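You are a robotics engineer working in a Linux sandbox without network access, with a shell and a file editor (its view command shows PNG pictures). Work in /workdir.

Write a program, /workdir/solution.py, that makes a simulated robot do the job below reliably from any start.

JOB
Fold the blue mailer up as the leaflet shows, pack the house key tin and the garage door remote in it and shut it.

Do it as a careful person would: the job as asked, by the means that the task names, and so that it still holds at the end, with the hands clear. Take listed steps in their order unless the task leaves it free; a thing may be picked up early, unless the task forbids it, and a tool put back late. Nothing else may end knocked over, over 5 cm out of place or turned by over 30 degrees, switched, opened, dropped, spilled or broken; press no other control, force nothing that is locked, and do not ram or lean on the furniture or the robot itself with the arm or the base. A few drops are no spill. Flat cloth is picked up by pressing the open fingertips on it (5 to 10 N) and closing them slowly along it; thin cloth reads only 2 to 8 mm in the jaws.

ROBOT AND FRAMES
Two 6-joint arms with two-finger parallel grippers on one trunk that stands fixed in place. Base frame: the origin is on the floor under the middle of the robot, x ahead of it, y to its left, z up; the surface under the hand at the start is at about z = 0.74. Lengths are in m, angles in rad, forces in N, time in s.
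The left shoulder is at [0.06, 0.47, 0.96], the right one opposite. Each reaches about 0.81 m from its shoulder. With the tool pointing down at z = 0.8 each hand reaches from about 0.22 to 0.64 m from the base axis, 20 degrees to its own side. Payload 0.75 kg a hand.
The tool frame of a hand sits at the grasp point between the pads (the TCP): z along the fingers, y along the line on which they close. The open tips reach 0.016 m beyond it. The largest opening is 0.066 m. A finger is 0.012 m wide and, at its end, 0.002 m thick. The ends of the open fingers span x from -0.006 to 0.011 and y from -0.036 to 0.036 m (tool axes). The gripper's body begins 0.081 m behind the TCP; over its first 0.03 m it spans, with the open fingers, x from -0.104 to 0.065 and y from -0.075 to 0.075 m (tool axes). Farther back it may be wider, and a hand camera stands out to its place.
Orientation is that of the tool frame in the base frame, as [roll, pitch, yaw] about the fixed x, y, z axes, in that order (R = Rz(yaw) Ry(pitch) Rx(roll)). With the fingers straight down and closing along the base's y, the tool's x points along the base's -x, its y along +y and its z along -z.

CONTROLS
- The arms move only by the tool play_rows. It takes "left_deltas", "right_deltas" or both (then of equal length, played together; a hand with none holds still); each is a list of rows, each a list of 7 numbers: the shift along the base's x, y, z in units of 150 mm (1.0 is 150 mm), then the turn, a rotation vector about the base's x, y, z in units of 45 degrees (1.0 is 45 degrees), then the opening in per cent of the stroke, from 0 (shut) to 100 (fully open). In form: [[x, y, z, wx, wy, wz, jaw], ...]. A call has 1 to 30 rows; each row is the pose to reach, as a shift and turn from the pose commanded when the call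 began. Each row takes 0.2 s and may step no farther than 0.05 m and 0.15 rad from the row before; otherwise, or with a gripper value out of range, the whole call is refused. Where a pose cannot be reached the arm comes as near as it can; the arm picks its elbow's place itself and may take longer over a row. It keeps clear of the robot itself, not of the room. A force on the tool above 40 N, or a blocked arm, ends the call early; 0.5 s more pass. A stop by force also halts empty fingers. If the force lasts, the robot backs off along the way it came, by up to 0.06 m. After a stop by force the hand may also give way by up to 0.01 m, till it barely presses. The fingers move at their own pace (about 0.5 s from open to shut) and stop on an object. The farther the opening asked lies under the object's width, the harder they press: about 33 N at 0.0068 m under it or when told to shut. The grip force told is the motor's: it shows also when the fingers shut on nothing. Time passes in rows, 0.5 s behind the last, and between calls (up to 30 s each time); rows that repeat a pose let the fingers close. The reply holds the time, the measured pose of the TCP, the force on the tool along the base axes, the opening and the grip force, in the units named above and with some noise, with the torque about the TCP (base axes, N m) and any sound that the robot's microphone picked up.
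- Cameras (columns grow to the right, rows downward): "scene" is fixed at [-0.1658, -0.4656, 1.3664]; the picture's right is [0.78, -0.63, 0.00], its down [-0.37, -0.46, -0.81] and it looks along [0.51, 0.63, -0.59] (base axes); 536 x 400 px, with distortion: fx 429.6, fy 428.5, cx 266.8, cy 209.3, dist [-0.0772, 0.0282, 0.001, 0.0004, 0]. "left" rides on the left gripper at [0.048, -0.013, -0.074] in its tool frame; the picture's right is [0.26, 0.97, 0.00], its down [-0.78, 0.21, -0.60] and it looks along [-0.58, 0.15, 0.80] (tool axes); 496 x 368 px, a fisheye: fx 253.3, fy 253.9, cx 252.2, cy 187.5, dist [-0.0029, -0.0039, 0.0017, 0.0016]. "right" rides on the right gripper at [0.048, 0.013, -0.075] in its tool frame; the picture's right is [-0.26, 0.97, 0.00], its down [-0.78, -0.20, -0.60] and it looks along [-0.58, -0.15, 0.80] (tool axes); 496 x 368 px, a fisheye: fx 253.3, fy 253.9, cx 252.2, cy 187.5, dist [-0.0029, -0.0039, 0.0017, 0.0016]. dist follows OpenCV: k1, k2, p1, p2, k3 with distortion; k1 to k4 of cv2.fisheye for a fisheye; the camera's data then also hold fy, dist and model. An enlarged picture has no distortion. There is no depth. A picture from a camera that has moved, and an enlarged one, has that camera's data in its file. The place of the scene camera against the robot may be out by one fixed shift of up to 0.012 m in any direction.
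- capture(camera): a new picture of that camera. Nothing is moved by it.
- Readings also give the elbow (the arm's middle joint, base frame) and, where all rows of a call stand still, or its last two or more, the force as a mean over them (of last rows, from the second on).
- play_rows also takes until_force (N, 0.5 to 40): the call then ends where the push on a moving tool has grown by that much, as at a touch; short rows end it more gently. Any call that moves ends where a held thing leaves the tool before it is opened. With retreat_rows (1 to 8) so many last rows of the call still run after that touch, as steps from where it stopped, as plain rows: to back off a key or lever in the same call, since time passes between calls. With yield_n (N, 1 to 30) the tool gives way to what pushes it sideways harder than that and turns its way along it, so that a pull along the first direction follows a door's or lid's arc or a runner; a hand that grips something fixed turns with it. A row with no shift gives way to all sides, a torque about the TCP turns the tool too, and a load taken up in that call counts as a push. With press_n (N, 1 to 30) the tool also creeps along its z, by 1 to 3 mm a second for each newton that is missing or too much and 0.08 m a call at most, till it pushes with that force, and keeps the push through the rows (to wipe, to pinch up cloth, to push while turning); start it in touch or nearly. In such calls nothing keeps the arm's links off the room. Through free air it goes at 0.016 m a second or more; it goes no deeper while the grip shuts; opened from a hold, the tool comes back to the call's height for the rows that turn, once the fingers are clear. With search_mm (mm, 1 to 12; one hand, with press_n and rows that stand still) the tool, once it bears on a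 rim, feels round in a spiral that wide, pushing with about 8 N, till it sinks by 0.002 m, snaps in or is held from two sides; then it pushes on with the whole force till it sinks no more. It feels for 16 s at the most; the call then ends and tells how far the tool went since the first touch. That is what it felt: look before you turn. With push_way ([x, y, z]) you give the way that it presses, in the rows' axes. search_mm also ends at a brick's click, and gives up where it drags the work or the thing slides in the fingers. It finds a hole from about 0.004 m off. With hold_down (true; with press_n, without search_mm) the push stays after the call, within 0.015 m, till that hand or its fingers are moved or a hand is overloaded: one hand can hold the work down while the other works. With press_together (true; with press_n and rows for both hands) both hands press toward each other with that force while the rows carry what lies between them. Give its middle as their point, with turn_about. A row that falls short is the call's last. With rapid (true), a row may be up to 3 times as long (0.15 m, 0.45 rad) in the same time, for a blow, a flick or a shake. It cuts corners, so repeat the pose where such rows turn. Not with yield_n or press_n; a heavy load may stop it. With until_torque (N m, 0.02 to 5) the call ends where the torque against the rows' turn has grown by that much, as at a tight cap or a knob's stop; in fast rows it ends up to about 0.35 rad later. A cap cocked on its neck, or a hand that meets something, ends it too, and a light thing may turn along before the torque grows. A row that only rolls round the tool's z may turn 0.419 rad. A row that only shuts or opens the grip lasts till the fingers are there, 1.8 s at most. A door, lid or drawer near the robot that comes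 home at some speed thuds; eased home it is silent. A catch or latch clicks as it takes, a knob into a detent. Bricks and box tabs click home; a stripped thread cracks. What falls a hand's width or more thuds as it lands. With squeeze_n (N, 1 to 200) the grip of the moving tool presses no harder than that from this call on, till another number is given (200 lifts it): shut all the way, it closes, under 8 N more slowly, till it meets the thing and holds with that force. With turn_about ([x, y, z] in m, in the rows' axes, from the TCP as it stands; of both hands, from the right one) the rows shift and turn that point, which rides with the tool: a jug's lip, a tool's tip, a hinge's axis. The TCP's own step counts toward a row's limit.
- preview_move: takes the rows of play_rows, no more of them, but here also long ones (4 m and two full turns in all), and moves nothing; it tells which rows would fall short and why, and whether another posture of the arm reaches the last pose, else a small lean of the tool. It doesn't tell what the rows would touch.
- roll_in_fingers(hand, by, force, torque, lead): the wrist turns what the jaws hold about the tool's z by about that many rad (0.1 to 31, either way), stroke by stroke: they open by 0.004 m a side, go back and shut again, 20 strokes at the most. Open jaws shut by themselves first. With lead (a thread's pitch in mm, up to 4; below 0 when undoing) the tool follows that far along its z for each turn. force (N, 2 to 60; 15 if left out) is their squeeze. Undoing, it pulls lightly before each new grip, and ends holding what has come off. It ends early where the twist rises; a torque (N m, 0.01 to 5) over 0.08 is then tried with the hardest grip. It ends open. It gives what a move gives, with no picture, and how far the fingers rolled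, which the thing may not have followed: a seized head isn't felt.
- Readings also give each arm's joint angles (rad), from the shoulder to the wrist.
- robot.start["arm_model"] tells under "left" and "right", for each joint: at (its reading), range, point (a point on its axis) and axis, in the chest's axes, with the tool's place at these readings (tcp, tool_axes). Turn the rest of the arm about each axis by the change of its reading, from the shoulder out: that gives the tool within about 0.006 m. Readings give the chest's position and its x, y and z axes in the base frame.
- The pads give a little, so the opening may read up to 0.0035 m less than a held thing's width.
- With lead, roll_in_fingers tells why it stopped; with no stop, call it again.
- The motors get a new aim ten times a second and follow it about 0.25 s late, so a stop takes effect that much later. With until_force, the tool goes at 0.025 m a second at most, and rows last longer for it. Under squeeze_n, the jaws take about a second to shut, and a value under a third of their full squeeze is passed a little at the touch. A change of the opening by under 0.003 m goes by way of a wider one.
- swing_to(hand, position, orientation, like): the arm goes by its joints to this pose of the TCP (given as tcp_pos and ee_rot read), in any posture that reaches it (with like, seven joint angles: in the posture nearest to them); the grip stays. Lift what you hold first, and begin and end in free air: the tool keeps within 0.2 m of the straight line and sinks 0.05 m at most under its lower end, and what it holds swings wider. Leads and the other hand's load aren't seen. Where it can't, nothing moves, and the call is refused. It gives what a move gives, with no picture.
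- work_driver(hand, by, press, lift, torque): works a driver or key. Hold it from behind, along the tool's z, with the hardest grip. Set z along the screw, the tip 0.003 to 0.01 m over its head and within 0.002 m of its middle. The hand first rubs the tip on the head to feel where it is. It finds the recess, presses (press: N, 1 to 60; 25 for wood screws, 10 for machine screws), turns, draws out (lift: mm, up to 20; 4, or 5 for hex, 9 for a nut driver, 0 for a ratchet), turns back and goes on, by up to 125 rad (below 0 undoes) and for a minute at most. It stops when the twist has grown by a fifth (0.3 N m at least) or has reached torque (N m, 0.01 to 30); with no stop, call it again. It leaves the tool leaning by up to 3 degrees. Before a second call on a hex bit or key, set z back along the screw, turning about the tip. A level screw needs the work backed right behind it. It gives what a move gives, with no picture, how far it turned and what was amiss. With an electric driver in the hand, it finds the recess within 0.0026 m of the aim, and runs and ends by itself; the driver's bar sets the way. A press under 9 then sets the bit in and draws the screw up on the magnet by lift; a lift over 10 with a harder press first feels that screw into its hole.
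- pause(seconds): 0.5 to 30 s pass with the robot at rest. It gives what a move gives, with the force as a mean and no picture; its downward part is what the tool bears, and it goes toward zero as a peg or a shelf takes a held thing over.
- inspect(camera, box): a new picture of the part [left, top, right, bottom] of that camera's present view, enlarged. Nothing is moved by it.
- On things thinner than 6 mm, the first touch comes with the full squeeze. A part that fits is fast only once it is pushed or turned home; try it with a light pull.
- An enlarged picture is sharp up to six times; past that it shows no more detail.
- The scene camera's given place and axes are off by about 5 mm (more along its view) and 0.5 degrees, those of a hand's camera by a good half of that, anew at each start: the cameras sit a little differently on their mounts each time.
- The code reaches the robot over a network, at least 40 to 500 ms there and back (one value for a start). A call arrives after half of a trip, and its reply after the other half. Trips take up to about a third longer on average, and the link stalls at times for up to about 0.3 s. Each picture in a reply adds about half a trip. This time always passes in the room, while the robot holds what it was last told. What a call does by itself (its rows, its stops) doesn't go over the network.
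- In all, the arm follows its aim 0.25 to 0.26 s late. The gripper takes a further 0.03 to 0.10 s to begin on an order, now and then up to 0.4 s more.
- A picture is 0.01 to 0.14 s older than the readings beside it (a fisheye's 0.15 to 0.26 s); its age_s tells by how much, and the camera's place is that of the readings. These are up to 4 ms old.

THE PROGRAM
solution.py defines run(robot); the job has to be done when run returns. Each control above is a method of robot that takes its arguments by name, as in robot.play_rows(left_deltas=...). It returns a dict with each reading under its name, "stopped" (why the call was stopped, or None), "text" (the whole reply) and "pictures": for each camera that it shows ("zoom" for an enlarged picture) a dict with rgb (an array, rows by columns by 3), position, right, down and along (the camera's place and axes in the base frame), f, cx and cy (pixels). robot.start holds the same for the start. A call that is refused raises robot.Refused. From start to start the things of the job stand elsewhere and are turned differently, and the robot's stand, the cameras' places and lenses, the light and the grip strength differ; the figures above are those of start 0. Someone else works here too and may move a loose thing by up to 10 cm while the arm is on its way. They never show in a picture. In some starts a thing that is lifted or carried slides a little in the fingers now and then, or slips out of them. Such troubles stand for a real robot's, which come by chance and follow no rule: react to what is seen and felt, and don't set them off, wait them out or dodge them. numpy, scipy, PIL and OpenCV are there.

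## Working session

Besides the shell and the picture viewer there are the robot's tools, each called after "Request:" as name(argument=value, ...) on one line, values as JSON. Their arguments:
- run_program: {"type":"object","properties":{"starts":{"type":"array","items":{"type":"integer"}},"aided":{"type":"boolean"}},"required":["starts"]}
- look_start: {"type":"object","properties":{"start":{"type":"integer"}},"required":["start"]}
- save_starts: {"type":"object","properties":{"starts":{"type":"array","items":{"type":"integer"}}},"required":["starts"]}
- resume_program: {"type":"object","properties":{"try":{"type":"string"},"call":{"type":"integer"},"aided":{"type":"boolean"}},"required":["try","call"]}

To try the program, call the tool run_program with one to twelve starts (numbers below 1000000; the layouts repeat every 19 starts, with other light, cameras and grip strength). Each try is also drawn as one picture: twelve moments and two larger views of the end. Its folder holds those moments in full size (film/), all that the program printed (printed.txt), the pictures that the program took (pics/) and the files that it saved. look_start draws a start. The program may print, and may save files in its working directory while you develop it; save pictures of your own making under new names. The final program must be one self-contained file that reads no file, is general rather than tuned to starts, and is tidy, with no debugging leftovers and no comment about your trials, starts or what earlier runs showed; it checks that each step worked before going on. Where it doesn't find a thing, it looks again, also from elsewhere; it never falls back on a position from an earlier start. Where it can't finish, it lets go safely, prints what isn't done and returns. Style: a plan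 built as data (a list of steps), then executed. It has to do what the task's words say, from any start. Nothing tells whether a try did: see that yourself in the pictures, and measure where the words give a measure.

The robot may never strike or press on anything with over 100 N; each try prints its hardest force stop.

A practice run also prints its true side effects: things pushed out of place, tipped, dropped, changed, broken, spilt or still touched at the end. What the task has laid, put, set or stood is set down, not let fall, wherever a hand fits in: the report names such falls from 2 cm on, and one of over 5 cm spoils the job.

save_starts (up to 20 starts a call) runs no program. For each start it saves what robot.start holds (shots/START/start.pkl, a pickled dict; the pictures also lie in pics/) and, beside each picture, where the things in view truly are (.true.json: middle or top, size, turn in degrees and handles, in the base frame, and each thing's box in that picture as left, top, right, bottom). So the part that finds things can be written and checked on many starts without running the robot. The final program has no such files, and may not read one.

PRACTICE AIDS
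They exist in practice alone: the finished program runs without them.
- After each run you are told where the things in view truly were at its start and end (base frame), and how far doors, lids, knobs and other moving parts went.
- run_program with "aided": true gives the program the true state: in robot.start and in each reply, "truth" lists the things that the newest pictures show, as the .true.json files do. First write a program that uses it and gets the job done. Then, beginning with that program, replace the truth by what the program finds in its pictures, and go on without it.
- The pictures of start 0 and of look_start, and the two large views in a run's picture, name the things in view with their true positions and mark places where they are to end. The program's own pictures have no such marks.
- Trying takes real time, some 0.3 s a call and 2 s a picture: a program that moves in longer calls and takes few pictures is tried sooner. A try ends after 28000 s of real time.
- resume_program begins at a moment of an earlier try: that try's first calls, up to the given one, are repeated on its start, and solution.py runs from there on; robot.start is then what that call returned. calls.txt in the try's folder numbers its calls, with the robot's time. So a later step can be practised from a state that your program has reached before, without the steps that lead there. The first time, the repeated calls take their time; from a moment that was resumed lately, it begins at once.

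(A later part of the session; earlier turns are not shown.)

```bash
cd /workdir && cat src/d_job.py | sed -n 420,770p
```

```text
            before, (middle, az) = middle, self.see_thing(hand, name, middle, 120) or self.search(name)
            if np.linalg.norm(middle - before) > 15:
                continue
            face += wrap(2 * (az - face)) / 2
            spot = self.frame.local(middle * (1, 1, 0))
            self.move(hand, (spot + UP * 30, self.frame.R.T @ tool(face)), free=True, wait=4)
            if (close := self.see_thing(hand, name, middle, 12)) and np.linalg.norm(close[0] - middle) < 6:
                break
            self.rise([hand], 50)
        else:
            raise Trouble("the %s does not stay in sight" % name)
        self.move(hand, (spot + UP * 5,), step=10)
        self.jaws(hand, 0, wait=4)
        self.check_held(name)
        self.load = name, middle[:2], face
        self.rise([hand], 135)
        self.check_held(name)

    def check_held(self, name):
        require(-5 < self.arms[self.fetcher[name]].gap - SIZES[name][1] < 3, "the %s is not between the fingers" % name)

    def in_hand(self, name):
        """The middle of the held thing's underside, in the tool's axes from the fingertips."""
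        hand = self.fetcher[name]
        self.pause(0.5)
        self.check_held(name)
        view, (tip, R) = self.picture(hand), self.arms[hand].tip()
        score, p, axes = max((fit_thing(view, name, tip + R @ vec(x, 0, -9), R @ spin((1, 0, 0), 180) @ rz(yaw),
                                        (6, 2, 4), (2, 8, 2)) for yaw in (0, 180) for x in (-16, -8, 0, 8, 16)),
                             key=lambda match: match[0])
        return (p - axes[:, 2] * THICK - tip) @ R * (1, 0, 1) if score > 0.7 else vec(0, 0, 5)

    def clear_away(self, name, spots):
        """Moves a thing to the spot on its side if the blank lies near it or will come near it."""
        middle, _ = self.search(name)
        places = [self.frame, FLAT_PLACE, BACK_PLACE, *SIDE_PLACE.values()]
        rims = [place.world(self.frame.carried((p, np.eye(3)), FLAT_PLACE, k)[0] if k else p)
                for place in places for k in ((0, 0.3, 0.6) if place is self.frame else (0,)) for p in RIM[::6]]
        if np.linalg.norm((np.array(rims) - middle)[:, :2], axis=1).min() > 65:
            return
        self.pick(name)
        hand = self.fetcher[name]
        self.put_down(name, spots[hand], 180 - 10 * SIDE[hand])

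    def put_down(self, name, spot, face):
        hand, self.load = self.fetcher[name], None
        self.swing({hand: [(vec(*spot, 130), tool(face), 0)]}, WORLD)
        p = self.frame.local(vec(*spot, self.in_hand(name)[2]))
        self.move(hand, (p + UP * 25,), free=True)
        self.move(hand, (p,), step=8)
        self.jaws(hand, WIDE)
        self.rise([hand], 150)

    def settle(self):
        """Has the mailer stand free at the place for packing and shutting."""
        self.let_go()
        self.look_round(folds={"front": (86, 1), "lid": (self.state["lid"], 6)})
        if not self.frame.near(LID_PLACE, 22, 8):
            self.hold("right", LID_PLACE)
            self.let_go()
            self.look_round()

    def lies_inside(self, name, floor):
        """Whether the thing is seen on the pile in the tray, clear of where the flap and the wings will go."""
        for hand in (self.fetcher[name], OTHER[self.fetcher[name]]):
            if found := self.see_thing(hand, name, self.frame.world((0, 0, floor + THICK)), 40):
                half = abs(rz(found[1] - self.frame.yaw)[:2, :2]) @ SIZES[name] / 2
                u, v, _ = self.frame.local(found[0])
                self.pile = np.clip((u, v), (-2, -10), (6, 10))
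                return u - half[0] > -38 and abs(v) + half[1] < 57

    def pack(self, name, floor):
        """Sets the thing down crosswise in the middle of the tray, on what lies there up to the height `floor`."""
        self.settle()
        if self.lies_inside(name, floor):
            return
        self.aside(OTHER[self.fetcher[name]])
        self.pick(name)
        hand = self.fetcher[name]
        R = tool(90 * SIDE[hand])
        self.swing({hand: [(vec(0, 20 * SIDE[hand], 120), R, 0)]})
        offset, frame = R @ self.in_hand(name), self.frame
        self.look()
        if self.frame.near(frame, 6, 4):
            self.believe(dict(x=frame.origin[0], y=frame.origin[1], yaw=frame.yaw))
        at = lambda z: (vec(*self.pile, z) - offset, R)
        self.move(hand, at(70), free=True)
        self.move(hand, at(70), free=True)
        self.check_held(name)
        self.move(hand, at(np.clip(17 + offset[2], floor + 3, floor + 7)), step=8)   # keeps the fingers off the walls
        self.load = None
        self.jaws(hand, self.arms[hand].gap + 4, wait=4)
        self.move(hand, (self.planned(hand) + UP * 25,), step=6)
        self.move(hand, at(110), step=12, free=True)
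        self.look_round()
        require(self.lies_inside(name, floor), "the %s does not lie in the mailer" % name)

    def slope(self):
        return self.state["back"] + self.state["lid"]

    def see_lid(self, slope, spread, target, **others):
        """A look with the right hand, the lid expected at `slope`."""
        folds = {name.replace("_", " "): angle for name, angle in others.items()}
        self.look(["right"], target, {"lid": (slope - self.state["back"], spread), **folds}, ["right"])

    def find_lid(self):
        """Measures the lid, its wings and its flap after they have been let go and have sprung back."""
        self.see_lid(self.slope() - 28, 25, (20, 0, 70), flap=(min(self.state["flap"], 50), 15),
                     **{side + "_wing": (min(self.state[side + " wing"], 103), 12) for side in HANDS})

    def raise_lid(self):
        """The left hand takes the lid by its left wing and stands it up."""
        self.settle()
        self.look_round(target=(80, 0, 60), folds={"back": (85, 4), "lid": (self.slope() - 85, 8)})
        first = self.state["left wing"]
        wing = lambda back, slope, angle: folded("left wing", edge_grip(157, 100, -90, -1),
                                                 {"back": back, "lid": slope - back, "left wing": angle})
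        back, slope = self.state["back"], self.slope()
        p, R = wing(back, slope, first)[0], wing(back, slope, 28)[1]
        self.swing({"left": [(*backed((p, R), 60), 50)]})
        self.move("left", backed((p, R), 40), free=True)
        self.move("left", (p,), step=10)
        self.move("left", (*wing(back, slope, 20), 0), step=4)
        self.pinch("left", "left wing")
        self.move("left", *[wing(back, angle, 20) for angle in np.linspace(slope, 82, 6)[1:]], step=8, turn=4)
        self.see_lid(82, 8, (46, -30, 90), left_wing=(20, 4))

    def wing_sweep(self, hand, angle):
        """One finger is behind the lid, the other sweeps the wing round."""
        radius, a = np.interp(angle, (90, 130), (34, 39)), np.radians(angle)
        height = radius * np.sin(a)
        gap = 46 if angle < 100 else height + 8
        p = vec(163, SIDE[hand] * (72 + radius * np.cos(a)), CARD / 2 + height - gap / 2)
        return *folded("lid", (p, WING_AXES[hand]), self.state), gap

    def turn_wing(self, hand):
        """Pinches the wing's end and turns it far enough for a finger to get behind it."""
        s, name = SIDE[hand], hand + " wing"
        end = lambda angle: folded(name, edge_grip(162, 102 * s, -153 * s, -s), {**self.state, name: angle})
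        first = self.state[name]
        self.swing({hand: [(*backed(end(first), 60), 30)]})
        self.move(hand, backed(end(first), 35), free=True)
        self.move(hand, end(first), step=10)
        self.pinch(hand, name)
        self.move(hand, *map(end, np.linspace(first, 120, 9)[1:]), step=8, turn=6)
        self.move(hand, *map(end, (100, 80, 60)), step=12, turn=8)
        self.jaws(hand, 30)
        self.move(hand, backed(end(60), 45), free=True)
        self.state[name] = 60

    def clamp_wing(self, hand):
        """Clamps the wing flat on the lid, from where it will spring back to about square. This holds the lid."""
        s, name = SIDE[hand], hand + " wing"
        way = [self.wing_sweep(hand, angle) for angle in np.linspace(self.state[name] - 15, 132, 8)]
        p, R, gap = way[0]
        if hand == "left":
            self.flip(True)
            self.swing({hand: [(vec(0, 200, 190), R, gap)]})
        self.swing({hand: [(p + vec(0, 30 * s, 0) - R[:, 2] * 30, R, gap)]})
        self.move(hand, (p + vec(0, 15 * s, 0),), free=True)
        self.move(hand, *way, step=6)
        self.move(hand, (on_panel("lid", 168, 47 * s, self.state, CARD), R, 0), step=4, wait=3)
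        self.state[name] = 172
        require(3.5 < self.arms[hand].gap < 9, "the %s is not clamped on the lid" % name)
        self.move(hand, (on_panel("lid", 162, 47 * s, self.state, CARD),), step=4)
        self.lid_held |= hand == "left"

    def retake_lid(self):
        """The left hand clamps a lid that was let go, while the right one keeps the mailer from sliding off."""
        stop = on_panel("lid", 160, -75, self.state, 7), tool(180, (90, 60))
        self.swing({"right": [(*backed(stop, 60), 0)]})
        self.move("right", backed(stop, 25), free=True)
        self.move("right", stop, step=8)
        self.clamp_wing("left")
        self.move("right", backed(stop, 60), free=True)

    def fold_wings(self):
        """Each hand in turn holds the lid while the other folds its wing."""
        if self.slope() > 50:
            self.find_lid()
        if self.state["left wing"] > 40:
            self.retake_lid()
        else:
            self.raise_lid()
        if self.state["right wing"] < 40:
            self.turn_wing("right")
        self.clamp_wing("right")
        if not self.lid_held:
            self.jaws("left", 30)
            self.move("left", backed(self.pose("left"), 45), free=True)
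            self.state["left wing"] = 10
            self.turn_wing("left")
            self.clamp_wing("left")
        way = [self.wing_sweep("right", angle) for angle in (130, 110, 90, 70)]
        self.move("right", *way, (way[-1][0] + vec(0, -25, 25),), step=10, free=True)
        self.see_lid(self.slope(), 5, (46, -30, 90), back=(self.state["back"], 5), right_wing=(101, 15))
        require(self.state["right wing"] > 82, "the right wing has not stayed in")

    def lid_way(self):
        """The way of the left hand that holds the lid: its pose for a slope, bearing `down` on the box."""
        (p, R), back = unfolded("lid", self.planned_pose("left"), self.state), self.state["back"]
        return lambda slope, down=0: folded("lid", (p + UP * down, spin((1, 0, 0), -down) @ R),
                                            {"back": back, "lid": slope - back})

    def flap_is_in(self, slope, flap, viewpoint):
        """Unless it is behind the front wall, the flap stands out of the mailer's outline."""
        self.state["back"] = 90
        self.swing({"right": [(*viewpoint, WIDE)]})
        wrong = self.look(cameras=["right"], folds={"lid": (slope - 90, 8), "flap": (flap, 2)},
                          instead={"lid": (55, 20), "flap": (45, 20)})
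        return wrong < 0.1 and self.slope() > 146 and self.state["flap"] > 84

    def bring_lid_over(self, back, lift):
        holding = self.lid_way()
        self.move("left", *[holding(slope, -lift) for slope in np.linspace(self.slope(), 134, 6)[1:]], step=8, turn=4)
        self.look(cameras=["right"], folds={"back": (back, 1), "lid": (134 - back, 6),
                                            "flap": (min(self.state["flap"], 55), 3 + 3 * lift)})

    def push_flap_in(self):
        """The right hand folds the flap as far as the wings let it, and keeps it there while the lid comes down."""
        holding, back, first, start = self.lid_way(), self.state["back"], self.slope(), self.state["flap"]

        def on_flap(slope, flap, radius, off=0):
            p = on_panel("flap", 194.4 + radius, 32, {"back": back, "lid": slope - back, "flap": flap}, -off - 7)
            return p, tool(180, (0, np.interp(flap, (0, 110), (0, 22))), (90, 12))

        p, R = on_flap(first, start, 40, 14)
        self.swing({"right": [(p + UP * 30, R, 0)]})
        self.move("right", (p,), free=True)
        lead = self.steer("right", "left", [on_flap(first + 1, flap, np.interp(flap, (40, 134), (40, 32)))
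                                            for flap in (10, 32, 54, 76, 96, 115, 134) if flap > start], step=6)
        self.together([{"left": holding(slope, down), "right": (p + lead, R)}
                       for slope, flap, radius, down in ((143, 133, 31, 1), (150, 130, 27, 2), (158, 125, 22, 4))
                       for p, R in [on_flap(slope, flap, radius)]], step=4, turn=2)
        p = on_flap(158, 100, 20)[0]
        self.move("right", (p,), (p + vec(-15, -10, 65),), step=10, free=True)

    def tuck(self):
        """The left hand brings the lid over, and the right steers the flap in behind the front wall."""
        if not self.lid_held:
            self.find_lid()
            self.retake_lid()
        for back, lift in ((max(self.state["back"], 87), 0), (90, 4), (90, 4)):
            self.bring_lid_over(back, lift)
            self.push_flap_in()
            if self.flap_is_in(158, 103, HIGH_VIEW) and front_edge_shows(self.seen["right"], self.frame):
                return
        raise Trouble("the flap has not gone in")

    def is_shut(self):
        return self.flap_is_in(168, 90, LOW_VIEW) and self.slope() > SHUT

    def shut(self):
        """The right hand takes the lid over from the left and presses it home."""
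        if not self.lid_held and not self.flap_is_in(170, 95, LOW_VIEW):
            self.tuck()
        R, on_lid = tool(180, (90, 12)), lambda off: on_panel("lid", 176, -8, self.state, -off)
        self.swing({"right": [(on_lid(0) + UP * 45, R, 0)]})
        self.move("right", (on_lid(0) + UP * 15,), free=True)
        self.press(["right"], 4, rows=10, hold_down=True)
        if self.lid_held:
            self.lid_held = False
            (p, R), up = self.pose("left"), on_lid(1) - on_lid(0)
            self.move("left", (p + up * 3, R, 16), wait=2)
            self.move("left", (p + up * 3 - R[:, 2] * 60,), (p + up * 50 - R[:, 2] * 100,), step=8, free=True)
            self.state["left wing"] = 103
        self.press(["right"], 9, rows=22, hold_down=True)
        self.pause(5)
        self.rise(["right"], 70)
        require(self.is_shut(), "the lid does not stay shut")

    def square_up(self):
        """With one finger pressed on the lid, the other draws in the front wall, which the flap has splayed."""
        if self.slope() <= SHUT:
            self.shut()
        R = tool(-90, (0, 20))
        spread = lambda z, jaw: (astride(vec(-6, -25, z), R, heading(180), jaw), R, jaw)
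        self.swing({"right": [spread(120, WIDE)]})
        self.move("right", spread(95, WIDE), free=True)
        self.move("right", spread(65, WIDE), step=8)
        self.press(["right"], 6)
        z = (self.at("right") - spread(0, WIDE)[0])[2]
        self.move("right", *[spread(z, jaw) for jaw in (58, 52, 46, 40, 34)], step=5, wait=4, press_n=6, push_way=DOWN)
        self.move("right", spread(z, 56), spread(z + 60, 56), step=8, free=True)
        self.pause(10)
        require(self.is_shut(), "the lid has come open again")

    def park(self):
        for hand, s in SIDE.items():
            with suppress(Trouble, self.robot.Refused):
                self.move(hand, (self.planned(hand) + vec(0, 50 * s, 50),), free=True)

    def withdraw(self):
        """Puts back what is carried, opens both hands and takes them clear."""
        self.lid_held = False
        with suppress(Trouble, self.robot.Refused):
            if self.load:
                hand = self.fetcher[self.load[0]]
                self.rise([hand], max(0, 130 - self.at(hand)[2]))
                self.put_down(*self.load)
        with suppress(Trouble, self.robot.Refused):
            self.let_go()
        for hand, arm in self.arms.items():
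            with suppress(Trouble, self.robot.Refused):
                if self.at(hand)[2] < 150:
                    self.jaws(hand, min(WIDE, arm.gap + 20))
                    self.move(hand, backed(self.pose(hand), 60), free=True)
                    self.rise([hand], 50)
        with suppress(Trouble, self.robot.Refused):
            self.flip(False)


# ---------------------------------------------------------------- the plan

PLAN = [
    ("find the blank", Job.survey),
    ("clear the tin out of the way", Job.clear_away, TIN, {"left": (420, 420), "right": (490, -305)}),
    ("clear the remote out of the way", Job.clear_away, REMOTE, {"left": (310, 440), "right": (380, -305)}),
    ("fold the front wall up", Job.fold_front),
    ("fold the back wall up", Job.fold_back),
    ("fold the left back ear in", Job.fold_ear, "left", "back"),
    ("fold the left front ear in", Job.fold_ear, "left", "front"),
    ("fold the right back ear in", Job.fold_ear, "right", "back"),
    ("fold the right front ear in", Job.fold_ear, "right", "front"),
    ("fold the right side", Job.fold_side, "right"),
    ("fold the left side", Job.fold_side, "left"),
    ("pack the tin", Job.pack, TIN, CARD),
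    ("pack the remote", Job.pack, REMOTE, CARD + THICK),
    ("fold the wings in", Job.fold_wings),
    ("tuck the flap in", Job.tuck),
    ("shut the lid", Job.shut),
    ("square the front wall", Job.square_up),
]


def run(robot):
    job = Job(robot)
    for index, (title, step, *arguments) in enumerate(PLAN):
        for _ in range(TRIES):
            try:
                step(job, *arguments)
                break
            except (Trouble, ValueError, robot.Refused) as trouble:
                print("Could not %s: %s" % (title, trouble))
                job.withdraw()
        else:
            print("Not done:", "; ".join(entry[0] for entry in PLAN[index:]))
            break
    job.park()
```

```bash
cd /workdir && cat src/a_geom.py src/b_arm.py
```

```text
"""Folds the mailer, packs the tin and the remote in it and shuts it.

The hand cameras find the flat blank, which also serves to calibrate both arms. A model of the mailer is fitted
to new pictures round each step. Card springs back, so each crease is folded well past the angle that it is to
keep. The steps are listed in PLAN at the end of this file.
"""
from contextlib import suppress

import cv2
import numpy as np
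from scipy.ndimage import map_coordinates
from scipy.spatial.transform import Rotation

# Lengths are in mm and angles in degrees, except for joint angles (rad).
# World: the robot's base frame with z = 0 on the table.
# Mailer frame: origin under the middle of its base, u toward the lid, v to the left.
TABLE = np.array([0.0, 0.0, 740.0])
HANDS = ("left", "right")
SIDE = {"left": 1, "right": -1}
OTHER = {"left": "right", "right": "left"}
UP = np.array([0.0, 0.0, 1.0])


class Trouble(Exception):
    """A step did not work."""


# ---------------------------------------------------------------- geometry

def vec(*x):
    return np.array(x, float)


def heading(az):
    return vec(np.cos(np.radians(az)), np.sin(np.radians(az)), 0)


def rodrigues(w):
    return cv2.Rodrigues(np.asarray(w, float))[0]


def rotvec(R):
    return Rotation.from_matrix(R).as_rotvec()


def spin(axis, angle):
    return rodrigues(np.asarray(axis, float) * np.radians(angle))


def rz(angle):
    return spin((0, 0, 1), angle)


def wrap(angle):
    return (angle + 180) % 360 - 180


def tool(face, *leans):
    """Fingers down, hand camera on the side `face`; each (azimuth, angle) leans the tips that way."""
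    R = rz(face) @ np.diag([1.0, -1.0, -1.0])
    for az, angle in leans:
        R = spin(heading(az - 90), angle) @ R
    return R


def astride(tip, R, way, gap):
    """Where the middle between the fingertips is when the finger that closes along `way` is at `tip`."""
    return np.asarray(tip, float) + R[:, 1] * np.sign(R[:, 1] @ way) * gap / 2


# ---------------------------------------------------------------- the mailer

def mirrored(half):
    return half + [(u, -v) for u, v in half[::-1] if v]


def build_panels():
    """name: (parent, a point on its crease, the azimuth in which it lies from there, outline on the flat blank)"""
    panels = {
        "base": (None, (0, 0), 0, mirrored([(-46.5, 83.2), (46.5, 83.2)])),
        "front": ("base", (-46.5, 0), 180, mirrored(
            [(-93, 0), (-94.5, 5.5), (-98.5, 9.5), (-104.3, 11), (-104.3, 80.8), (-46.5, 80.8)])),
        "back": ("base", (46.5, 0), 0, mirrored([(46.5, 80.8), (104.4, 80.8)])),
        "lid": ("back", (104.4, 0), 0, mirrored([(104.4, 72), (194.4, 72)])),
        "flap": ("lid", (194.4, 0), 0, mirrored(
            [(194.4, 67.3), (223.7, 67.3), (232, 65.4), (239.6, 61), (244.3, 53.7), (246, 45.5)])),
    }
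    ear = [(102.3, 80.8), (101, 97.5), (86.5, 122.2), (53.5, 122.2), (49.7, 118), (49.7, 80.8)]
    sides = {
        "front ear": ("front", 80.8, [(-u, v) for u, v in ear]),
        "back ear": ("back", 80.8, ear),
        "outer": ("base", 83.2, [(-48, 83.2), (-48, 141.5), (48, 141.5), (48, 83.2)]),
        "top": ("%s outer", 141.5, [(-44.2, 141.5), (-44, 148.2), (44, 148.2), (44.2, 141.5)]),
        "inner": ("%s top", 148.2, [(-44, 148.2), (-41, 204), (41, 204), (44, 148.2)]),
        "wing": ("lid", 72, [(107.3, 72), (108.3, 80.7), (111.3, 88), (117, 96.4), (125, 104.7), (134, 113),
                             (144.7, 120.8), (170, 120.8), (187.3, 72)]),
    }
    for side, s in (("left", 1), ("right", -1)):
        for name, (parent, crease, outline) in sides.items():
            panels[side + " " + name] = (parent.replace("%s", side), (0, s * crease), 90 * s,
                                         [(u, s * v) for u, v in outline])
    return panels


PANELS = build_panels()
CARD = 3.0


def panel_poses(folds):
    """For each panel the turn and shift that take it from the flat blank to its folded place."""
    poses = {"base": (np.eye(3), np.zeros(3))}
    for name, (parent, point, az, _) in PANELS.items():
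        if parent:
            R, t = poses[parent]
            E, pivot = spin(heading(az - 90), folds.get(name, 0.0)), vec(*point, CARD / 2)
            poses[name] = (R @ E, t + R @ (pivot - E @ pivot))
    return poses


def tilt_of(state):
    return rodrigues(np.radians([state.get("roll", 0), state.get("pitch", 0), 0]))


def on_panel(name, u, v, folds, z=0.0):
    """Where a point of the flat blank is when it is folded."""
    R, t = panel_poses(folds)[name]
    return R @ vec(u, v, z) + t


def edge_grip(u, v, az, side):
    """A tip pose that pinches the flat blank: fingers along the azimuth, the tool's y up (side 1) or down (-1)."""
    return vec(u, v, CARD / 2), np.c_[np.cross(UP * side, heading(az)), UP * side, heading(az)]


def folded(name, pose, folds):
    """Where a pose that rides on a panel of the flat blank is when it is folded."""
    R, t = panel_poses(folds)[name]
    return R @ pose[0] + t, R @ pose[1]


def unfolded(name, pose, folds):
    R, t = panel_poses(folds)[name]
    return R.T @ (pose[0] - t), R.T @ pose[1]


def swung(pose, pivot, axis, angle):
    E = spin(axis, angle)
    return pivot + E @ (pose[0] - pivot), E @ pose[1]


def rolled(pose, angle, rim):
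    """A pose that rides on the mailer when that is rolled about a line along u, `rim` from its middle."""
    return swung(pose, vec(0, -np.sign(angle) * rim, 0), (1, 0, 0), angle)


def backed(pose, distance):
    return pose[0] - pose[1][:, 2] * distance, pose[1]


def on_arc(name, radius, angle, along):
    """The point of a panel at `radius` from its crease and `along` it, when only that crease is folded."""
    _, point, az, _ = PANELS[name]
    out, a = heading(az), np.radians(angle)
    return vec(*point, CARD / 2) + np.abs(heading(az + 90)) * along + radius * (out * np.cos(a) + vec(0, 0, np.sin(a)))


class Frame:
    """A place and turn on the table."""

    def __init__(self, x=0.0, y=0.0, yaw=0.0):
        self.origin, self.yaw, self.R = vec(x, y, 0), float(yaw), rz(yaw)

    def world(self, p):
        return np.asarray(p, float) @ self.R.T + self.origin

    def local(self, p):
        return (np.asarray(p, float) - self.origin) @ self.R

    def near(self, other, distance, turn):
        return np.linalg.norm(self.origin - other.origin) < distance and abs(wrap(self.yaw - other.yaw)) < turn

    def carried(self, pose, goal, share):
        """A pose in this frame after riding with it `share` of the way to `goal`."""
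        on_way = Frame(*(self.origin + (goal.origin - self.origin) * share)[:2],
                       self.yaw + wrap(goal.yaw - self.yaw) * share)
        return self.local(on_way.world(pose[0])), self.R.T @ on_way.R @ pose[1]


WORLD = Frame()


def hooked(name, radius, angle, along, R, lap):
    """Where a fingertip is that reaches `lap` under the edge of a panel, whichever of the two touches the other."""
    edge = on_arc(name, radius, angle, along)
    inward = (on_arc(name, 0, angle, along) - edge) / radius
    outside = (on_arc(name, radius, angle - 1, along) - edge) / np.radians(radius)
    finger = R[:, 2] / np.hypot(R[:, 2] @ inward, R[:, 2] @ outside)
    return edge + outside * (CARD / 2 + lap * max(0, finger @ outside)) \
        + inward * lap * (finger @ inward if finger @ outside > 0 else 1)

# ---------------------------------------------------------------- the arms

JOINTS = [0, 1, 3, 4, 5, 6]
PLAY = np.radians([0.27, 1.1, 0.5, 0.4, 0.35, 0.3])   # how far friction keeps each joint behind its aim
TIP = 16.0
WIDE = 66.0
DOWN = [0, 0, -1]
FLIP = np.radians([[15, -5, 122, -90, bend, 48] for bend in (22, -22)])   # the left wrist, either side of straight


def camera_pose(picture):
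    axes = np.array([picture[key] for key in ("right", "down", "along")]).T
    return np.array(picture["position"]) * 1000 - TABLE, Rotation.from_matrix(axes).as_matrix()


class Arm:
    """One arm: q is read, `plan` is where it should be, `aim` is what it was told, `bias` the encoders' error."""

    def __init__(self, name, start):
        model, chest = start["arm_model"][name], np.array(start["chest position"])
        self.name = name
        self.rest = np.array(model["at"])[JOINTS]
        self.limits = np.array(model["range"])[JOINTS]
        self.points = (np.array(model["point"])[JOINTS] + chest) * 1000 - TABLE
        self.axes = np.array([a / np.linalg.norm(a) for a in np.array(model["axis"])[JOINTS]])
        self.tcp = (np.array(model["tcp"]) + chest) * 1000 - TABLE
        self.tool = Rotation.from_matrix(np.array(model["tool_axes"]).T).as_matrix()
        self.bias, self.mount = np.zeros(6), np.zeros(6)
        self.flipped = False
        self.read(start)
        (p, R), (eye, axes) = self.pose, camera_pose(start["pictures"][name])
        self.seat = R.T @ (eye - p), R.T @ axes
        self.plan, self.aim, self.jaw = self.q.copy(), self.q.copy(), min(WIDE, self.gap)

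    def read(self, reply):
        get = lambda key: np.array(reply[self.name + "_" + key])
        self.pose = get("tcp_pos") * 1000 - TABLE, Rotation.from_euler("xyz", get("ee_rot")).as_matrix()
        self.q = self.inverse(*self.pose, get("joint angles")[JOINTS])
        self.gap = get("finger_gap") * 1000

    def chain(self, q):
        R, t, axes, points = np.eye(3), np.zeros(3), [], []
        for axis, point, turn in zip(self.axes, self.points, q - self.rest):
            axes.append(R @ axis)
            points.append(R @ point + t)
            E = rodrigues(axis * turn)
            t, R = t + R @ (point - E @ point), R @ E
        return R @ self.tcp + t, R @ self.tool, np.array(axes), np.array(points)

    def forward(self, q):
        return self.chain(q)[:2]

    def inverse(self, p, R, seed):
        q = np.array(seed, float)
        for _ in range(60):
            at, turn, axes, points = self.chain(q)
            J = np.r_[np.cross(axes, at - points).T / 1000, axes.T]
            error = np.r_[(p - at) / 1000, rotvec(R @ turn.T)]
            step = np.linalg.solve(J.T @ J + 1e-5 * np.eye(6), J.T @ error)
            q += step / max(1, abs(step).max() / 0.3)
            if abs(step).max() < 1e-5:
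                break
        return q

    def tip(self, q=None):
        """The true place of the middle between the fingertips, and the tool's true axes."""
        p, R = self.forward((self.q if q is None else q) + self.bias)
        return p + R[:, 2] * TIP, R

    def solve(self, p, R, seed=None):
        """Joint readings for a tip pose: near `seed`, or else in the usual posture."""
        if seed is not None:
            q = self.inverse(p - R[:, 2] * TIP, R, seed + self.bias)
        else:
            way = p - R[:, 2] * 200 - self.points[0]
            waist = np.arctan2(way[1], way[0]) * self.axes[0, 2]
            q = self.inverse(p - R[:, 2] * TIP, R, vec(waist, 0.6, 1.3, 0, 0.9, 0))
            if (q[4] < 0) != self.flipped:
                q[3:] = q[3] + np.pi, -q[4], q[5] + np.pi
            q = (q + np.pi) % (2 * np.pi) - np.pi
        q = q - self.bias
        if np.linalg.norm(self.tip(q)[0] - p) > 0.5 or (q < self.limits[:, 0] + 0.02).any() \
                or (q > self.limits[:, 1] - 0.02).any():
            raise Trouble("the %s hand cannot reach %s (joints %s)" % (self.name, p.round(), np.degrees(q).round()))
        return q

    def reaches(self, p, R):
        with suppress(Trouble):
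            return self.solve(p, R)[2] > 0.1

    def row(self, origin, aim):
        p, R = self.forward(aim)
        row = [*(p - origin[0]) / 150, *rotvec(R @ origin[1].T) / (np.pi / 4), min(100, self.jaw / WIDE * 100)]
        return [float(x) for x in row]

    def halt(self):
        self.plan, self.aim = self.q.copy(), self.q.copy()

    def line(self, frame, waypoints, step, turn, start=None):
        """Rows (joints, opening) along straight lines through (tip, axes, opening); None keeps a value."""
        (q, jaw), rows = start or (self.plan, self.jaw), []
        p, R = self.tip(q)
        for waypoint in waypoints:
            to, axes, opening = (*waypoint, None, None)[:3]
            p1 = p if to is None else frame.world(to)
            R1 = R if axes is None else frame.R @ axes
            jaw1 = jaw if opening is None else opening
            w = rotvec(R1 @ R.T)
            n = max(1, int(np.ceil(max(np.linalg.norm(p1 - p) / step, np.degrees(np.linalg.norm(w)) / turn))))
            for k in np.arange(1, n + 1) / n:
                q = self.solve(p + (p1 - p) * k, rodrigues(w * k) @ R, q)
                rows.append((q, jaw + (jaw1 - jaw) * k))
            p, R, jaw = p1, R1, jaw1
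        return rows

    def swing(self, start, goal, jaw):
        """Rows that go by the joints from `start` to `goal`."""
        for n in range(1, 200):
            path = [start + (goal - start) * k / n for k in range(n + 1)]
            poses = [self.forward(q) for q in path]
            if all(np.linalg.norm(b[0] - a[0]) < 32 and np.linalg.norm(rotvec(b[1] @ a[1].T)) < 0.11
                   for a, b in zip(poses, poses[1:])):
                return [(q, jaw) for q in path[1:]]


class Hands:
    """Moves both arms, leading each joint by its play."""

    def __init__(self, robot):
        self.robot = robot
        self.arms = {hand: Arm(hand, robot.start) for hand in HANDS}
        self.frame = WORLD
        self.clicked = False

    def take(self, reply):
        self.clicked |= "click" in reply["text"]
        for arm in self.arms.values():
            arm.read(reply)
        return reply

    def play(self, paths, wait=0, free=False, lead=6, **options):
        """Plays rows for one or both arms. After a `free` move the arms are taken to be where they were planned."""
        count = max(len(rows) for rows in paths.values()) + wait
        first = 0
        while first < count:
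            deltas = {}
            for hand, rows in paths.items():
                arm = self.arms[hand]
                origin = arm.forward(arm.aim)
                deltas[hand + "_deltas"] = []
                for k in range(first, min(count, first + 24)):
                    q, arm.jaw = rows[min(k, len(rows) - 1)]
                    shift = np.clip((q - arm.plan) * lead, -0.7 * PLAY, 0.7 * PLAY)
                    arm.aim = q + np.clip(arm.aim - arm.plan + shift, -PLAY, PLAY)
                    arm.plan = q
                    deltas[hand + "_deltas"].append(arm.row(origin, arm.aim))
            reply = self.take(self.robot.play_rows(**deltas, **options))
            if not reply["stopped"]:
                first += 24
                continue
            for hand in paths:
                self.arms[hand].halt()
            if "left the tool" not in reply["stopped"]:
                raise Trouble(reply["stopped"])
            off = lambda k: sum(abs(rows[min(k, len(rows) - 1)][0] - self.arms[hand].q).max()
                                for hand, rows in paths.items())
            first = min(range(first + 1, first + 25), key=off)
        if free:
            for hand in paths:
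                arm = self.arms[hand]
                arm.aim, arm.plan = arm.aim + arm.q - arm.plan, arm.q.copy()

    def go(self, ways, step=20, turn=5, **options):
        """ways: {hand: waypoints in the mailer's frame}"""
        self.play({hand: self.arms[hand].line(self.frame, w, step, turn) for hand, w in ways.items()}, **options)

    def move(self, hand, *waypoints, **options):
        self.go({hand: waypoints}, **options)

    def steer(self, hand, holder, waypoints, **options):
        """Passes the waypoints against the card's spring: what the tip falls short of one is added to the next."""
        rest, lead = self.at(holder), np.zeros(3)
        for p, *others in waypoints:
            self.move(hand, (p + lead, *others), **options)
            lead = np.clip(lead + p + self.at(holder) - rest - self.at(hand), -14, 14)
        return lead

    def together(self, stops, step, turn):
        """Both hands pass each stop, {hand: waypoint}, at the same moment."""
        paths = {hand: [] for hand in stops[0]}
        for stop in stops:
            fine = {hand: self.arms[hand].line(self.frame, [w], step / 3, turn / 3, *paths[hand][-1:])
                    for hand, w in stop.items()}
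            count = -(-max(len(rows) for rows in fine.values()) // 3)
            for hand, rows in fine.items():
                paths[hand] += [rows[-(-k * len(rows) // count) - 1] for k in range(1, count + 1)]
        self.play(paths)

    def swing(self, poses, frame=None, **options):
        """poses: {hand: tip poses (tip, axes, opening) in free air, taken in turn}"""
        frame = frame or self.frame
        paths = {}
        for hand, stops in poses.items():
            arm, rows = self.arms[hand], []
            for p, R, jaw in stops:
                rows += arm.swing(rows[-1][0] if rows else arm.plan, arm.solve(frame.world(p), frame.R @ R), jaw)
            paths[hand] = rows
        self.play(paths, free=True, **options)

    def take_up_play(self, hand, way, count):
        """Slowly leads the joints for a move along `way`, without moving yet."""
        arm = self.arms[hand]
        p, R = arm.tip(arm.plan)
        ahead = arm.solve(p + self.frame.R @ way, R, arm.plan)
        lead = np.clip(arm.aim - arm.plan + 6 * (ahead - arm.plan), -PLAY, PLAY)
        aims = np.linspace(arm.aim, arm.plan + lead, count + 1)[1:]
        origin = arm.forward(arm.aim)
        reply = self.take(self.robot.play_rows(**{hand + "_deltas": [arm.row(origin, aim) for aim in aims]}))
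        arm.aim = aims[-1]
        if reply["stopped"]:
            arm.halt()
            raise Trouble(reply["stopped"])

    def press(self, hands, force, rows=7, **options):
        self.go({hand: [(None,)] for hand in hands}, wait=rows, press_n=force, push_way=DOWN, free=True, **options)

    def jaws(self, hand, opening, wait=2):
        self.move(hand, (None, None, opening), wait=wait)

    def flip(self, flipped):
        """Takes the left wrist over to the given one of its two postures, high over the table."""
        arm = self.arms["left"]
        if arm.flipped != flipped:
            start, goal = FLIP if flipped else FLIP[::-1]
            self.play({"left": arm.swing(arm.plan, start, arm.jaw)}, free=True)
            p, R = arm.forward(goal)
            self.take(self.robot.swing_to(hand="left", position=((p + TABLE) / 1000).tolist(),
                                          orientation=Rotation.from_matrix(R).as_euler("xyz").tolist(),
                                          like=np.insert(goal, 2, 0).tolist()))
            arm.flipped, arm.aim, arm.plan = flipped, goal.copy(), arm.q.copy()

    def at(self, hand):
        return self.frame.local(self.arms[hand].tip()[0])

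    def planned_pose(self, hand):
        p, R = self.arms[hand].tip(self.arms[hand].plan)
        return self.frame.local(p), self.frame.R.T @ R

    def planned(self, hand):
        return self.planned_pose(hand)[0]

    def pose(self, hand):
        return self.at(hand), self.frame.R.T @ self.arms[hand].tip()[1]

    def pause(self, seconds):
        self.take(self.robot.pause(seconds=seconds))
```

```bash
cd /workdir && ls runs/074_start76 runs/074_start76/pics runs/074_start76/film | head -120; cat runs/074_start76/printed.txt; cat mk; cat dev/over.py
```

```text
runs/074_start76:
calls.txt
film
film.png
pics
printed.txt
solution.py

runs/074_start76/film:
00_0s.png
01_32s.png
02_75s.png
03_105s.png
04_134s.png
05_192s.png
06_243s.png
07_358s.png
08_445s.png
09_554s.png
10_760s.png
11_808s.png

runs/074_start76/pics:
000_left.json
000_left.png
000_right.json
000_right.png
000_scene.json
000_scene.png
005_left.json
005_left.png
008_left.json
008_left.png
010_left.json
010_left.png
013_left.json
013_left.png
015_left.json
015_left.png
018_left.json
018_left.png
020_left.json
020_left.png
026_right.json
026_right.png
029_right.json
029_right.png
031_right.json
031_right.png
034_right.json
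034_right.png
036_right.json
036_right.png
039_right.json
039_right.png
041_right.json
041_right.png
046_left.json
046_left.png
048_right.json
048_right.png
051_right.json
051_right.png
053_right.json
053_right.png
056_right.json
056_right.png
058_right.json
058_right.png
066_right.json
066_right.png
075_left.json
075_left.png
076_right.json
076_right.png
088_left.json
088_left.png
089_right.json
089_right.png
101_left.json
101_left.png
102_right.json
102_right.png
116_left.json
116_left.png
117_right.json
117_right.png
143_left.json
143_left.png
144_right.json
144_right.png
147_left.json
147_left.png
148_right.json
148_right.png
151_left.json
151_left.png
152_right.json
152_right.png
162_left.json
162_left.png
163_right.json
163_right.png
182_left.json
182_left.png
183_right.json
183_right.png
191_left.json
191_left.png
192_right.json
192_right.png
208_left.json
208_left.png
209_right.json
209_right.png
218_left.json
218_left.png
219_right.json
219_right.png
225_left.json
Could not fold the wings in: the right wing is not clamped on the lid
Could not fold the wings in: the right wing is not clamped on the lid
Could not fold the wings in: the right wing is not clamped on the lid
Not done: fold the wings in; tuck the flap in; shut the lid; square the front wall
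#!/bin/bash
# mk [python lines] : development solution.py ; mk final : the real one
cd /workdir; cat src/a_geom.py src/b_arm.py src/c_look.py src/d_job.py > solution.py
[ "$1" = final ] || { cat dev/over.py; printf '%s\n' "$@"; } >> solution.py


# ---------------------------------------------------------------- development overlay
import re,pickle,json,sys,glob,copy,traceback
np.set_printoptions(precision=0,suppress=True,linewidth=200)
def tname(n): return n[12:].replace(' wall top',' top').replace(' wall','').replace('lid wing','wing').replace('tuck ','')
def short(n): return ''.join(w[0] for w in n.split()).upper() if ' ' in n else n
def caller():
    f=sys._getframe(2)
    while f.f_code.co_name in ('look','look_round','play','go','move','swing','together','jaws','press','take','pause','rise','touch_down','steer','see_lid','flap_is_in'): f=f.f_back
    return f.f_code.co_name
class Spy:
    def __init__(s,r): s.r=r; s.n=0; s.start=r.start; s.Refused=r.Refused; s.truth={}; s.t=0
    def __getattr__(s,k):
        def call(**a):
            s.n+=1; s.last=k; r=getattr(s.r,k)(**a); s.t=r.get('t',s.t)
            for t in r.get('truth') or []: s.truth[t['name']]=t
            for w in ('click','thud','crack'):
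                if w in r.get('text',''): LOG('   sound #%d %s'%(s.n,w))
            if r.get('stopped'): LOG('   stop #%d %s'%(s.n,r['stopped'][:110]))
            return r
        return call
class Stop(Exception): pass
def LOG(*a): print(*a,file=open('dev.txt','a'))
class Dev(Job):
    def lag(s,h): return s.at(h)-s.planned(h)
    gauge=np.zeros(3); k=0; dry=False
    def take(s,r):
        Job.take(s,r)
        if not s.dry: open('log.txt','a').write(json.dumps(dict(n=s.robot.n,by=caller(),**{h:dict(at=list(s.at(h).round(1)),lag=list(s.lag(h).round(1)),F=list((s.frame.R.T@np.array(r[h+'_ft_force'])).round()),gap=round(a.gap,1),q=list(np.degrees(a.q).round(1))) for h,a in s.arms.items()}),default=float)+'\n')
        if not s.dry and caller() in EACH and s.robot.last=='play_rows': s.zoom(caller(),110)
        return r
    def true(s):
        T={tname(n):t['now'] for n,t in s.robot.truth.items() if 'now' in t and 'mailer' in n}; t=s.robot.truth.get('blue mailer')
        if t: T.update(x=t['centre'][0]*1000+s.gauge[0],y=t['centre'][1]*1000+s.gauge[1],yaw=wrap(t['yaw']+90)+s.gauge[2],tilt=t['tilt'])
        return T
    def picture(s,hand):
        v=Job.picture(s,hand); s.views=getattr(s,'views',[])[-3:]+[v]; return v
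    def keep(s,tag,views,**more):
        s.k+=1; pickle.dump(dict(views=[(v.arm.name,v.q,v.lens) for v in views],cal={h:(a.bias,a.mount) for h,a in s.arms.items()},truth=s.true(),things=dict(s.robot.truth),**more),open('v%03d_%s.pkl'%(s.k,tag),'wb'))
    def look(s,movers=(),target=(0,0,30),folds=None,cameras=HANDS,tilted=False,instead=None):
        s.who=caller(); s.robot.truth={}
        if s.dry:
            s.seen=dict(left=0,right=0)
            s.state.update({n:a for n,(a,_) in (folds or {}).items()},z=12*tilted,roll=0,pitch=0)
            if movers: s.swing({h:[s.outlook(h,target)] for h in movers},WORLD)
            return 0
        return Job.look(s,movers,target,folds,cameras,tilted,instead)
    def survey(s):
        if s.dry: s.aside(*HANDS); return s.believe(dict(zip(('x','y','yaw'),s.robot.r.place)))
        Job.survey(s); T=s.true()
        if 'x' in T: s.gauge=np.array([s.state[k]-T[k] for k in ('x','y','yaw')])
        LOG('gauge',s.gauge,*[np.degrees(a.bias) for a in s.arms.values()])
    def see_thing(s,hand,name,middle,reach):
        if s.dry and 20<reach<50: s.flipflop=getattr(s,'flipflop',0)+1; return (s.frame.world((2,0,19)),s.frame.yaw+90) if s.flipflop%3==0 else None
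        if s.dry: return (vec(443,358,16),157) if name==TIN else (vec(381,-262,16),-5)
        s.robot.truth={}; r=Job.see_thing(s,hand,name,middle,reach); t=s.robot.truth.get(name); s.keep('thing',s.views[-1:],name=name,middle=middle,reach=reach)
        LOG('#%d v%d'%(s.robot.n,s.k),name[:5],r and (s.frame.local(r[0])[:2] if 20<reach<50 else r[0][:2]),r and t and ('err',r[0][:2]-np.array(t['centre'][:2])*1000-s.gauge[:2],round(wrap(np.degrees(0)+r[1]-t['yaw'])),'tilt',t['tilt'])); return r
    def in_hand(s,name):
        if s.dry: return vec(0,0,5)
        s.robot.truth={}; r=Job.in_hand(s,name); t=s.robot.truth.get(name); s.keep('held',s.views[-1:],name=name); tip,R=s.arms[s.fetcher[name]].tip()
        LOG('#%d v%d held'%(s.robot.n,s.k),r,t and ('true',(np.array(t['centre'])*1000-TABLE+s.gauge*(1,1,0)-tip)@R+(0,0,8),t['tilt'])); return r
    def zoom(s,tag,rad=150):
        if s.dry or not ZOOM: return
        c=s.robot.start['pictures']['scene']; P=(s.frame.world((20,0,50))+TABLE)/1000-c['position']; d=P@np.array([c['right'],c['down'],c['along']]).T
        uv=d[:2]/d[2]*c['f']+(c['cx'],c['cy']); k=c['f']*rad/1000/np.linalg.norm(P); s.robot.truth={}
        r=s.robot.inspect(camera='scene',box=[int(x) for x in (max(0,uv[0]-k*1.33),max(0,uv[1]-k),min(536,uv[0]+k*1.33),min(400,uv[1]+k))])
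        cv2.imwrite('z%03d_%s.png'%(s.robot.n,tag),r['pictures']['zoom']['rgb'][...,::-1]); T=s.true()
        new={k:v for k,v in T.items() if k in PANELS and abs(v-getattr(s,'told',{}).get(k,0))>2.5}; s.told={**getattr(s,'told',{}),**new}
        if new or not tag in EACH: LOG('#%d TRUE %s'%(s.robot.n,tag),' '.join('%s=%.0f'%(short(k),v) for k,v in sorted(new.items())))
_fit=fit_mailer
def fit_mailer(views,expected,spreads):
    st=_fit(views,expected,spreads); s=JOB; T=s.true(); s.keep(s.who,views,expected=dict(expected),spreads=spreads,state=st)
    big=lambda k:k in T and abs(st[k]-T[k])>(3 if k in ('x','y') else 1.5 if k=='yaw' else 5)
    LOG('#%d v%d %s m%.2f'%(s.robot.n,s.k,s.who,misfit(views,st)),' '.join('%s%.0f'%(short(k)+'=' if k not in ('x','y','yaw') else '',st[k])+('(%.0f)'%T[k] if big(k) else '') for k in spreads if spreads[k]>=5 or big(k) and abs(st[k]-T[k])>8))
    return st
_ear,_edge=ear_angle,front_edge_shows
def ear_angle(view,state,name):
    if JOB.dry: return state[name]
    a=_ear(view,state,name); LOG('   ear',a,'true %.0f'%JOB.true().get(name,0)); return a
def front_edge_shows(view,frame):
    if JOB.dry: return True
    a=_edge(view,frame); LOG('   edge shows',a); return a
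import os
VAR=int((re.findall(r'start(\d+)',os.getcwd()) or [0])[-1])
ENDS=(4,5,7,8,9,10,13,14,15,16); ONCE=(); EACH=(); ZOOM=True; RESUME=None; STOP=99
_run=run
def wrapped(i,step):
    def f(job,*a):
        if not job.dry:
            job.pause(0.5); job.at_step=i
            pickle.dump((job.robot.n,job.robot.start,{k:v for k,v in job.__dict__.items() if k not in ('robot','arms','views','frame','seen')},{h:x.__dict__ for h,x in job.arms.items()}),open('s%02d.pkl'%i,'wb'))
            LOG('== %d %s #%d t%.0f'%(i,step.__name__,job.robot.n,job.robot.t))
        else: print('==',i,step.__name__)
        try: getattr(job,step.__name__)(*a)
        except Exception as e:
            LOG('!!',repr(e)[:160],[(x.name,x.lineno) for x in traceback.extract_tb(e.__traceback__)][1:4]); job.zoom('fail%d'%i)
            if i in ONCE and not job.dry: job.withdraw(); raise Stop()
            raise
        if i in ENDS: job.zoom('end%d'%i)
    return f
def run(robot):
    global JOB,Job_,PLAN
    spy=Spy(robot); first=0; dry=type(robot).__name__=='Mock'
    if RESUME and not dry:
        first=RESUME[1]; spy.n,spy.start,d,arms=pickle.load(open(glob.glob('/workdir/runs/%s/s%02d.pkl'%RESUME)[0],'rb'))
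    JOB=Dev(spy); JOB.dry=dry
    if dry: robot.dry=JOB; JOB.dry_setup=robot.setup(JOB,globals())
    elif RESUME:
        JOB.__dict__.update(d); JOB.believe({})
        for h,a in JOB.arms.items(): a.__dict__.update(arms[h])
    PLAN=[(t,wrapped(i,f),*a) for i,(t,f,*a) in enumerate(PLAN)][first:STOP]
    _run.__globals__['make_job']=lambda r:JOB
    src=_run.__code__.replace(co_names=tuple('make_job' if n=='Job' else n for n in _run.__code__.co_names))
    try: type(_run)(src,globals())(spy)
    except Stop: pass
    if not dry: print('t',spy.t)
```

```bash
cd /workdir && ls runs/074_start76/pics | grep png | tail -22; tail -90 runs/074_start76/calls.txt | cut -c1-160
```

```text
408_right.png
418_right.png
440_right.png
443_left.png
444_right.png
447_left.png
448_right.png
451_left.png
452_right.png
462_left.png
463_right.png
468_left.png
469_right.png
472_left.png
473_right.png
482_right.png
496_right.png
499_left.png
500_right.png
503_left.png
504_right.png
513_right.png
388 687.4 s play_rows
389 688.8 s play_rows
390 690.0 s play_rows
391 691.4 s play_rows
392 693.5 s play_rows
393 694.6 s pause
394 694.7 s capture
395 700.6 s play_rows
396 701.7 s pause
397 701.8 s capture
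398 701.9 s capture
399 703.3 s play_rows
400 704.4 s pause
401 704.5 s capture
402 704.6 s capture
403 706.5 s play_rows
404 707.6 s pause
405 707.7 s capture
406 707.8 s capture
407 710.4 s play_rows
408 712.4 s play_rows
409 715.2 s play_rows
410 717.0 s play_rows
411 717.8 s play_rows
412 718.6 s play_rows
413 721.4 s play_rows
414 722.5 s pause
415 722.5 s capture
416 722.7 s capture
417 724.6 s play_rows
418 726.1 s play_rows
419 727.5 s play_rows
420 728.6 s pause
421 728.7 s capture
422 728.9 s capture
423 730.5 s play_rows
424 731.6 s pause
425 731.7 s capture
426 731.8 s capture
427 736.4 s play_rows
428 737.4 s play_rows
429 739.0 s play_rows
430 740.0 s play_rows
431 741.4 s play_rows
432 743.0 s play_rows
433 744.0 s play_rows
434 745.1 s pause
435 745.1 s capture
436 747.8 s play_rows
437 749.0 s play_rows
438 751.6 s play_rows
439 753.4 s play_rows
440 754.8 s play_rows
441 756.0 s play_rows
442 757.3 s play_rows
443 758.7 s play_rows
444 759.9 s play_rows
445 761.3 s play_rows
446 763.5 s play_rows
447 764.6 s pause
448 764.7 s capture
449 770.5 s play_rows
450 771.6 s pause
451 771.6 s capture
452 771.8 s capture
453 773.4 s play_rows
454 774.5 s pause
455 774.6 s capture
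456 774.7 s capture
457 779.6 s play_rows
458 780.4 s play_rows
459 782.1 s play_rows
460 783.1 s play_rows
461 784.5 s play_rows
462 786.1 s play_rows
463 787.1 s play_rows
464 788.2 s pause
465 788.4 s capture
466 791.3 s play_rows
467 792.5 s play_rows
468 795.1 s play_rows
469 797.0 s play_rows
470 798.4 s play_rows
471 799.7 s play_rows
472 801.1 s play_rows
473 802.5 s play_rows
474 803.6 s play_rows
475 805.0 s play_rows
476 806.4 s play_rows
477 807.8 s play_rows
```

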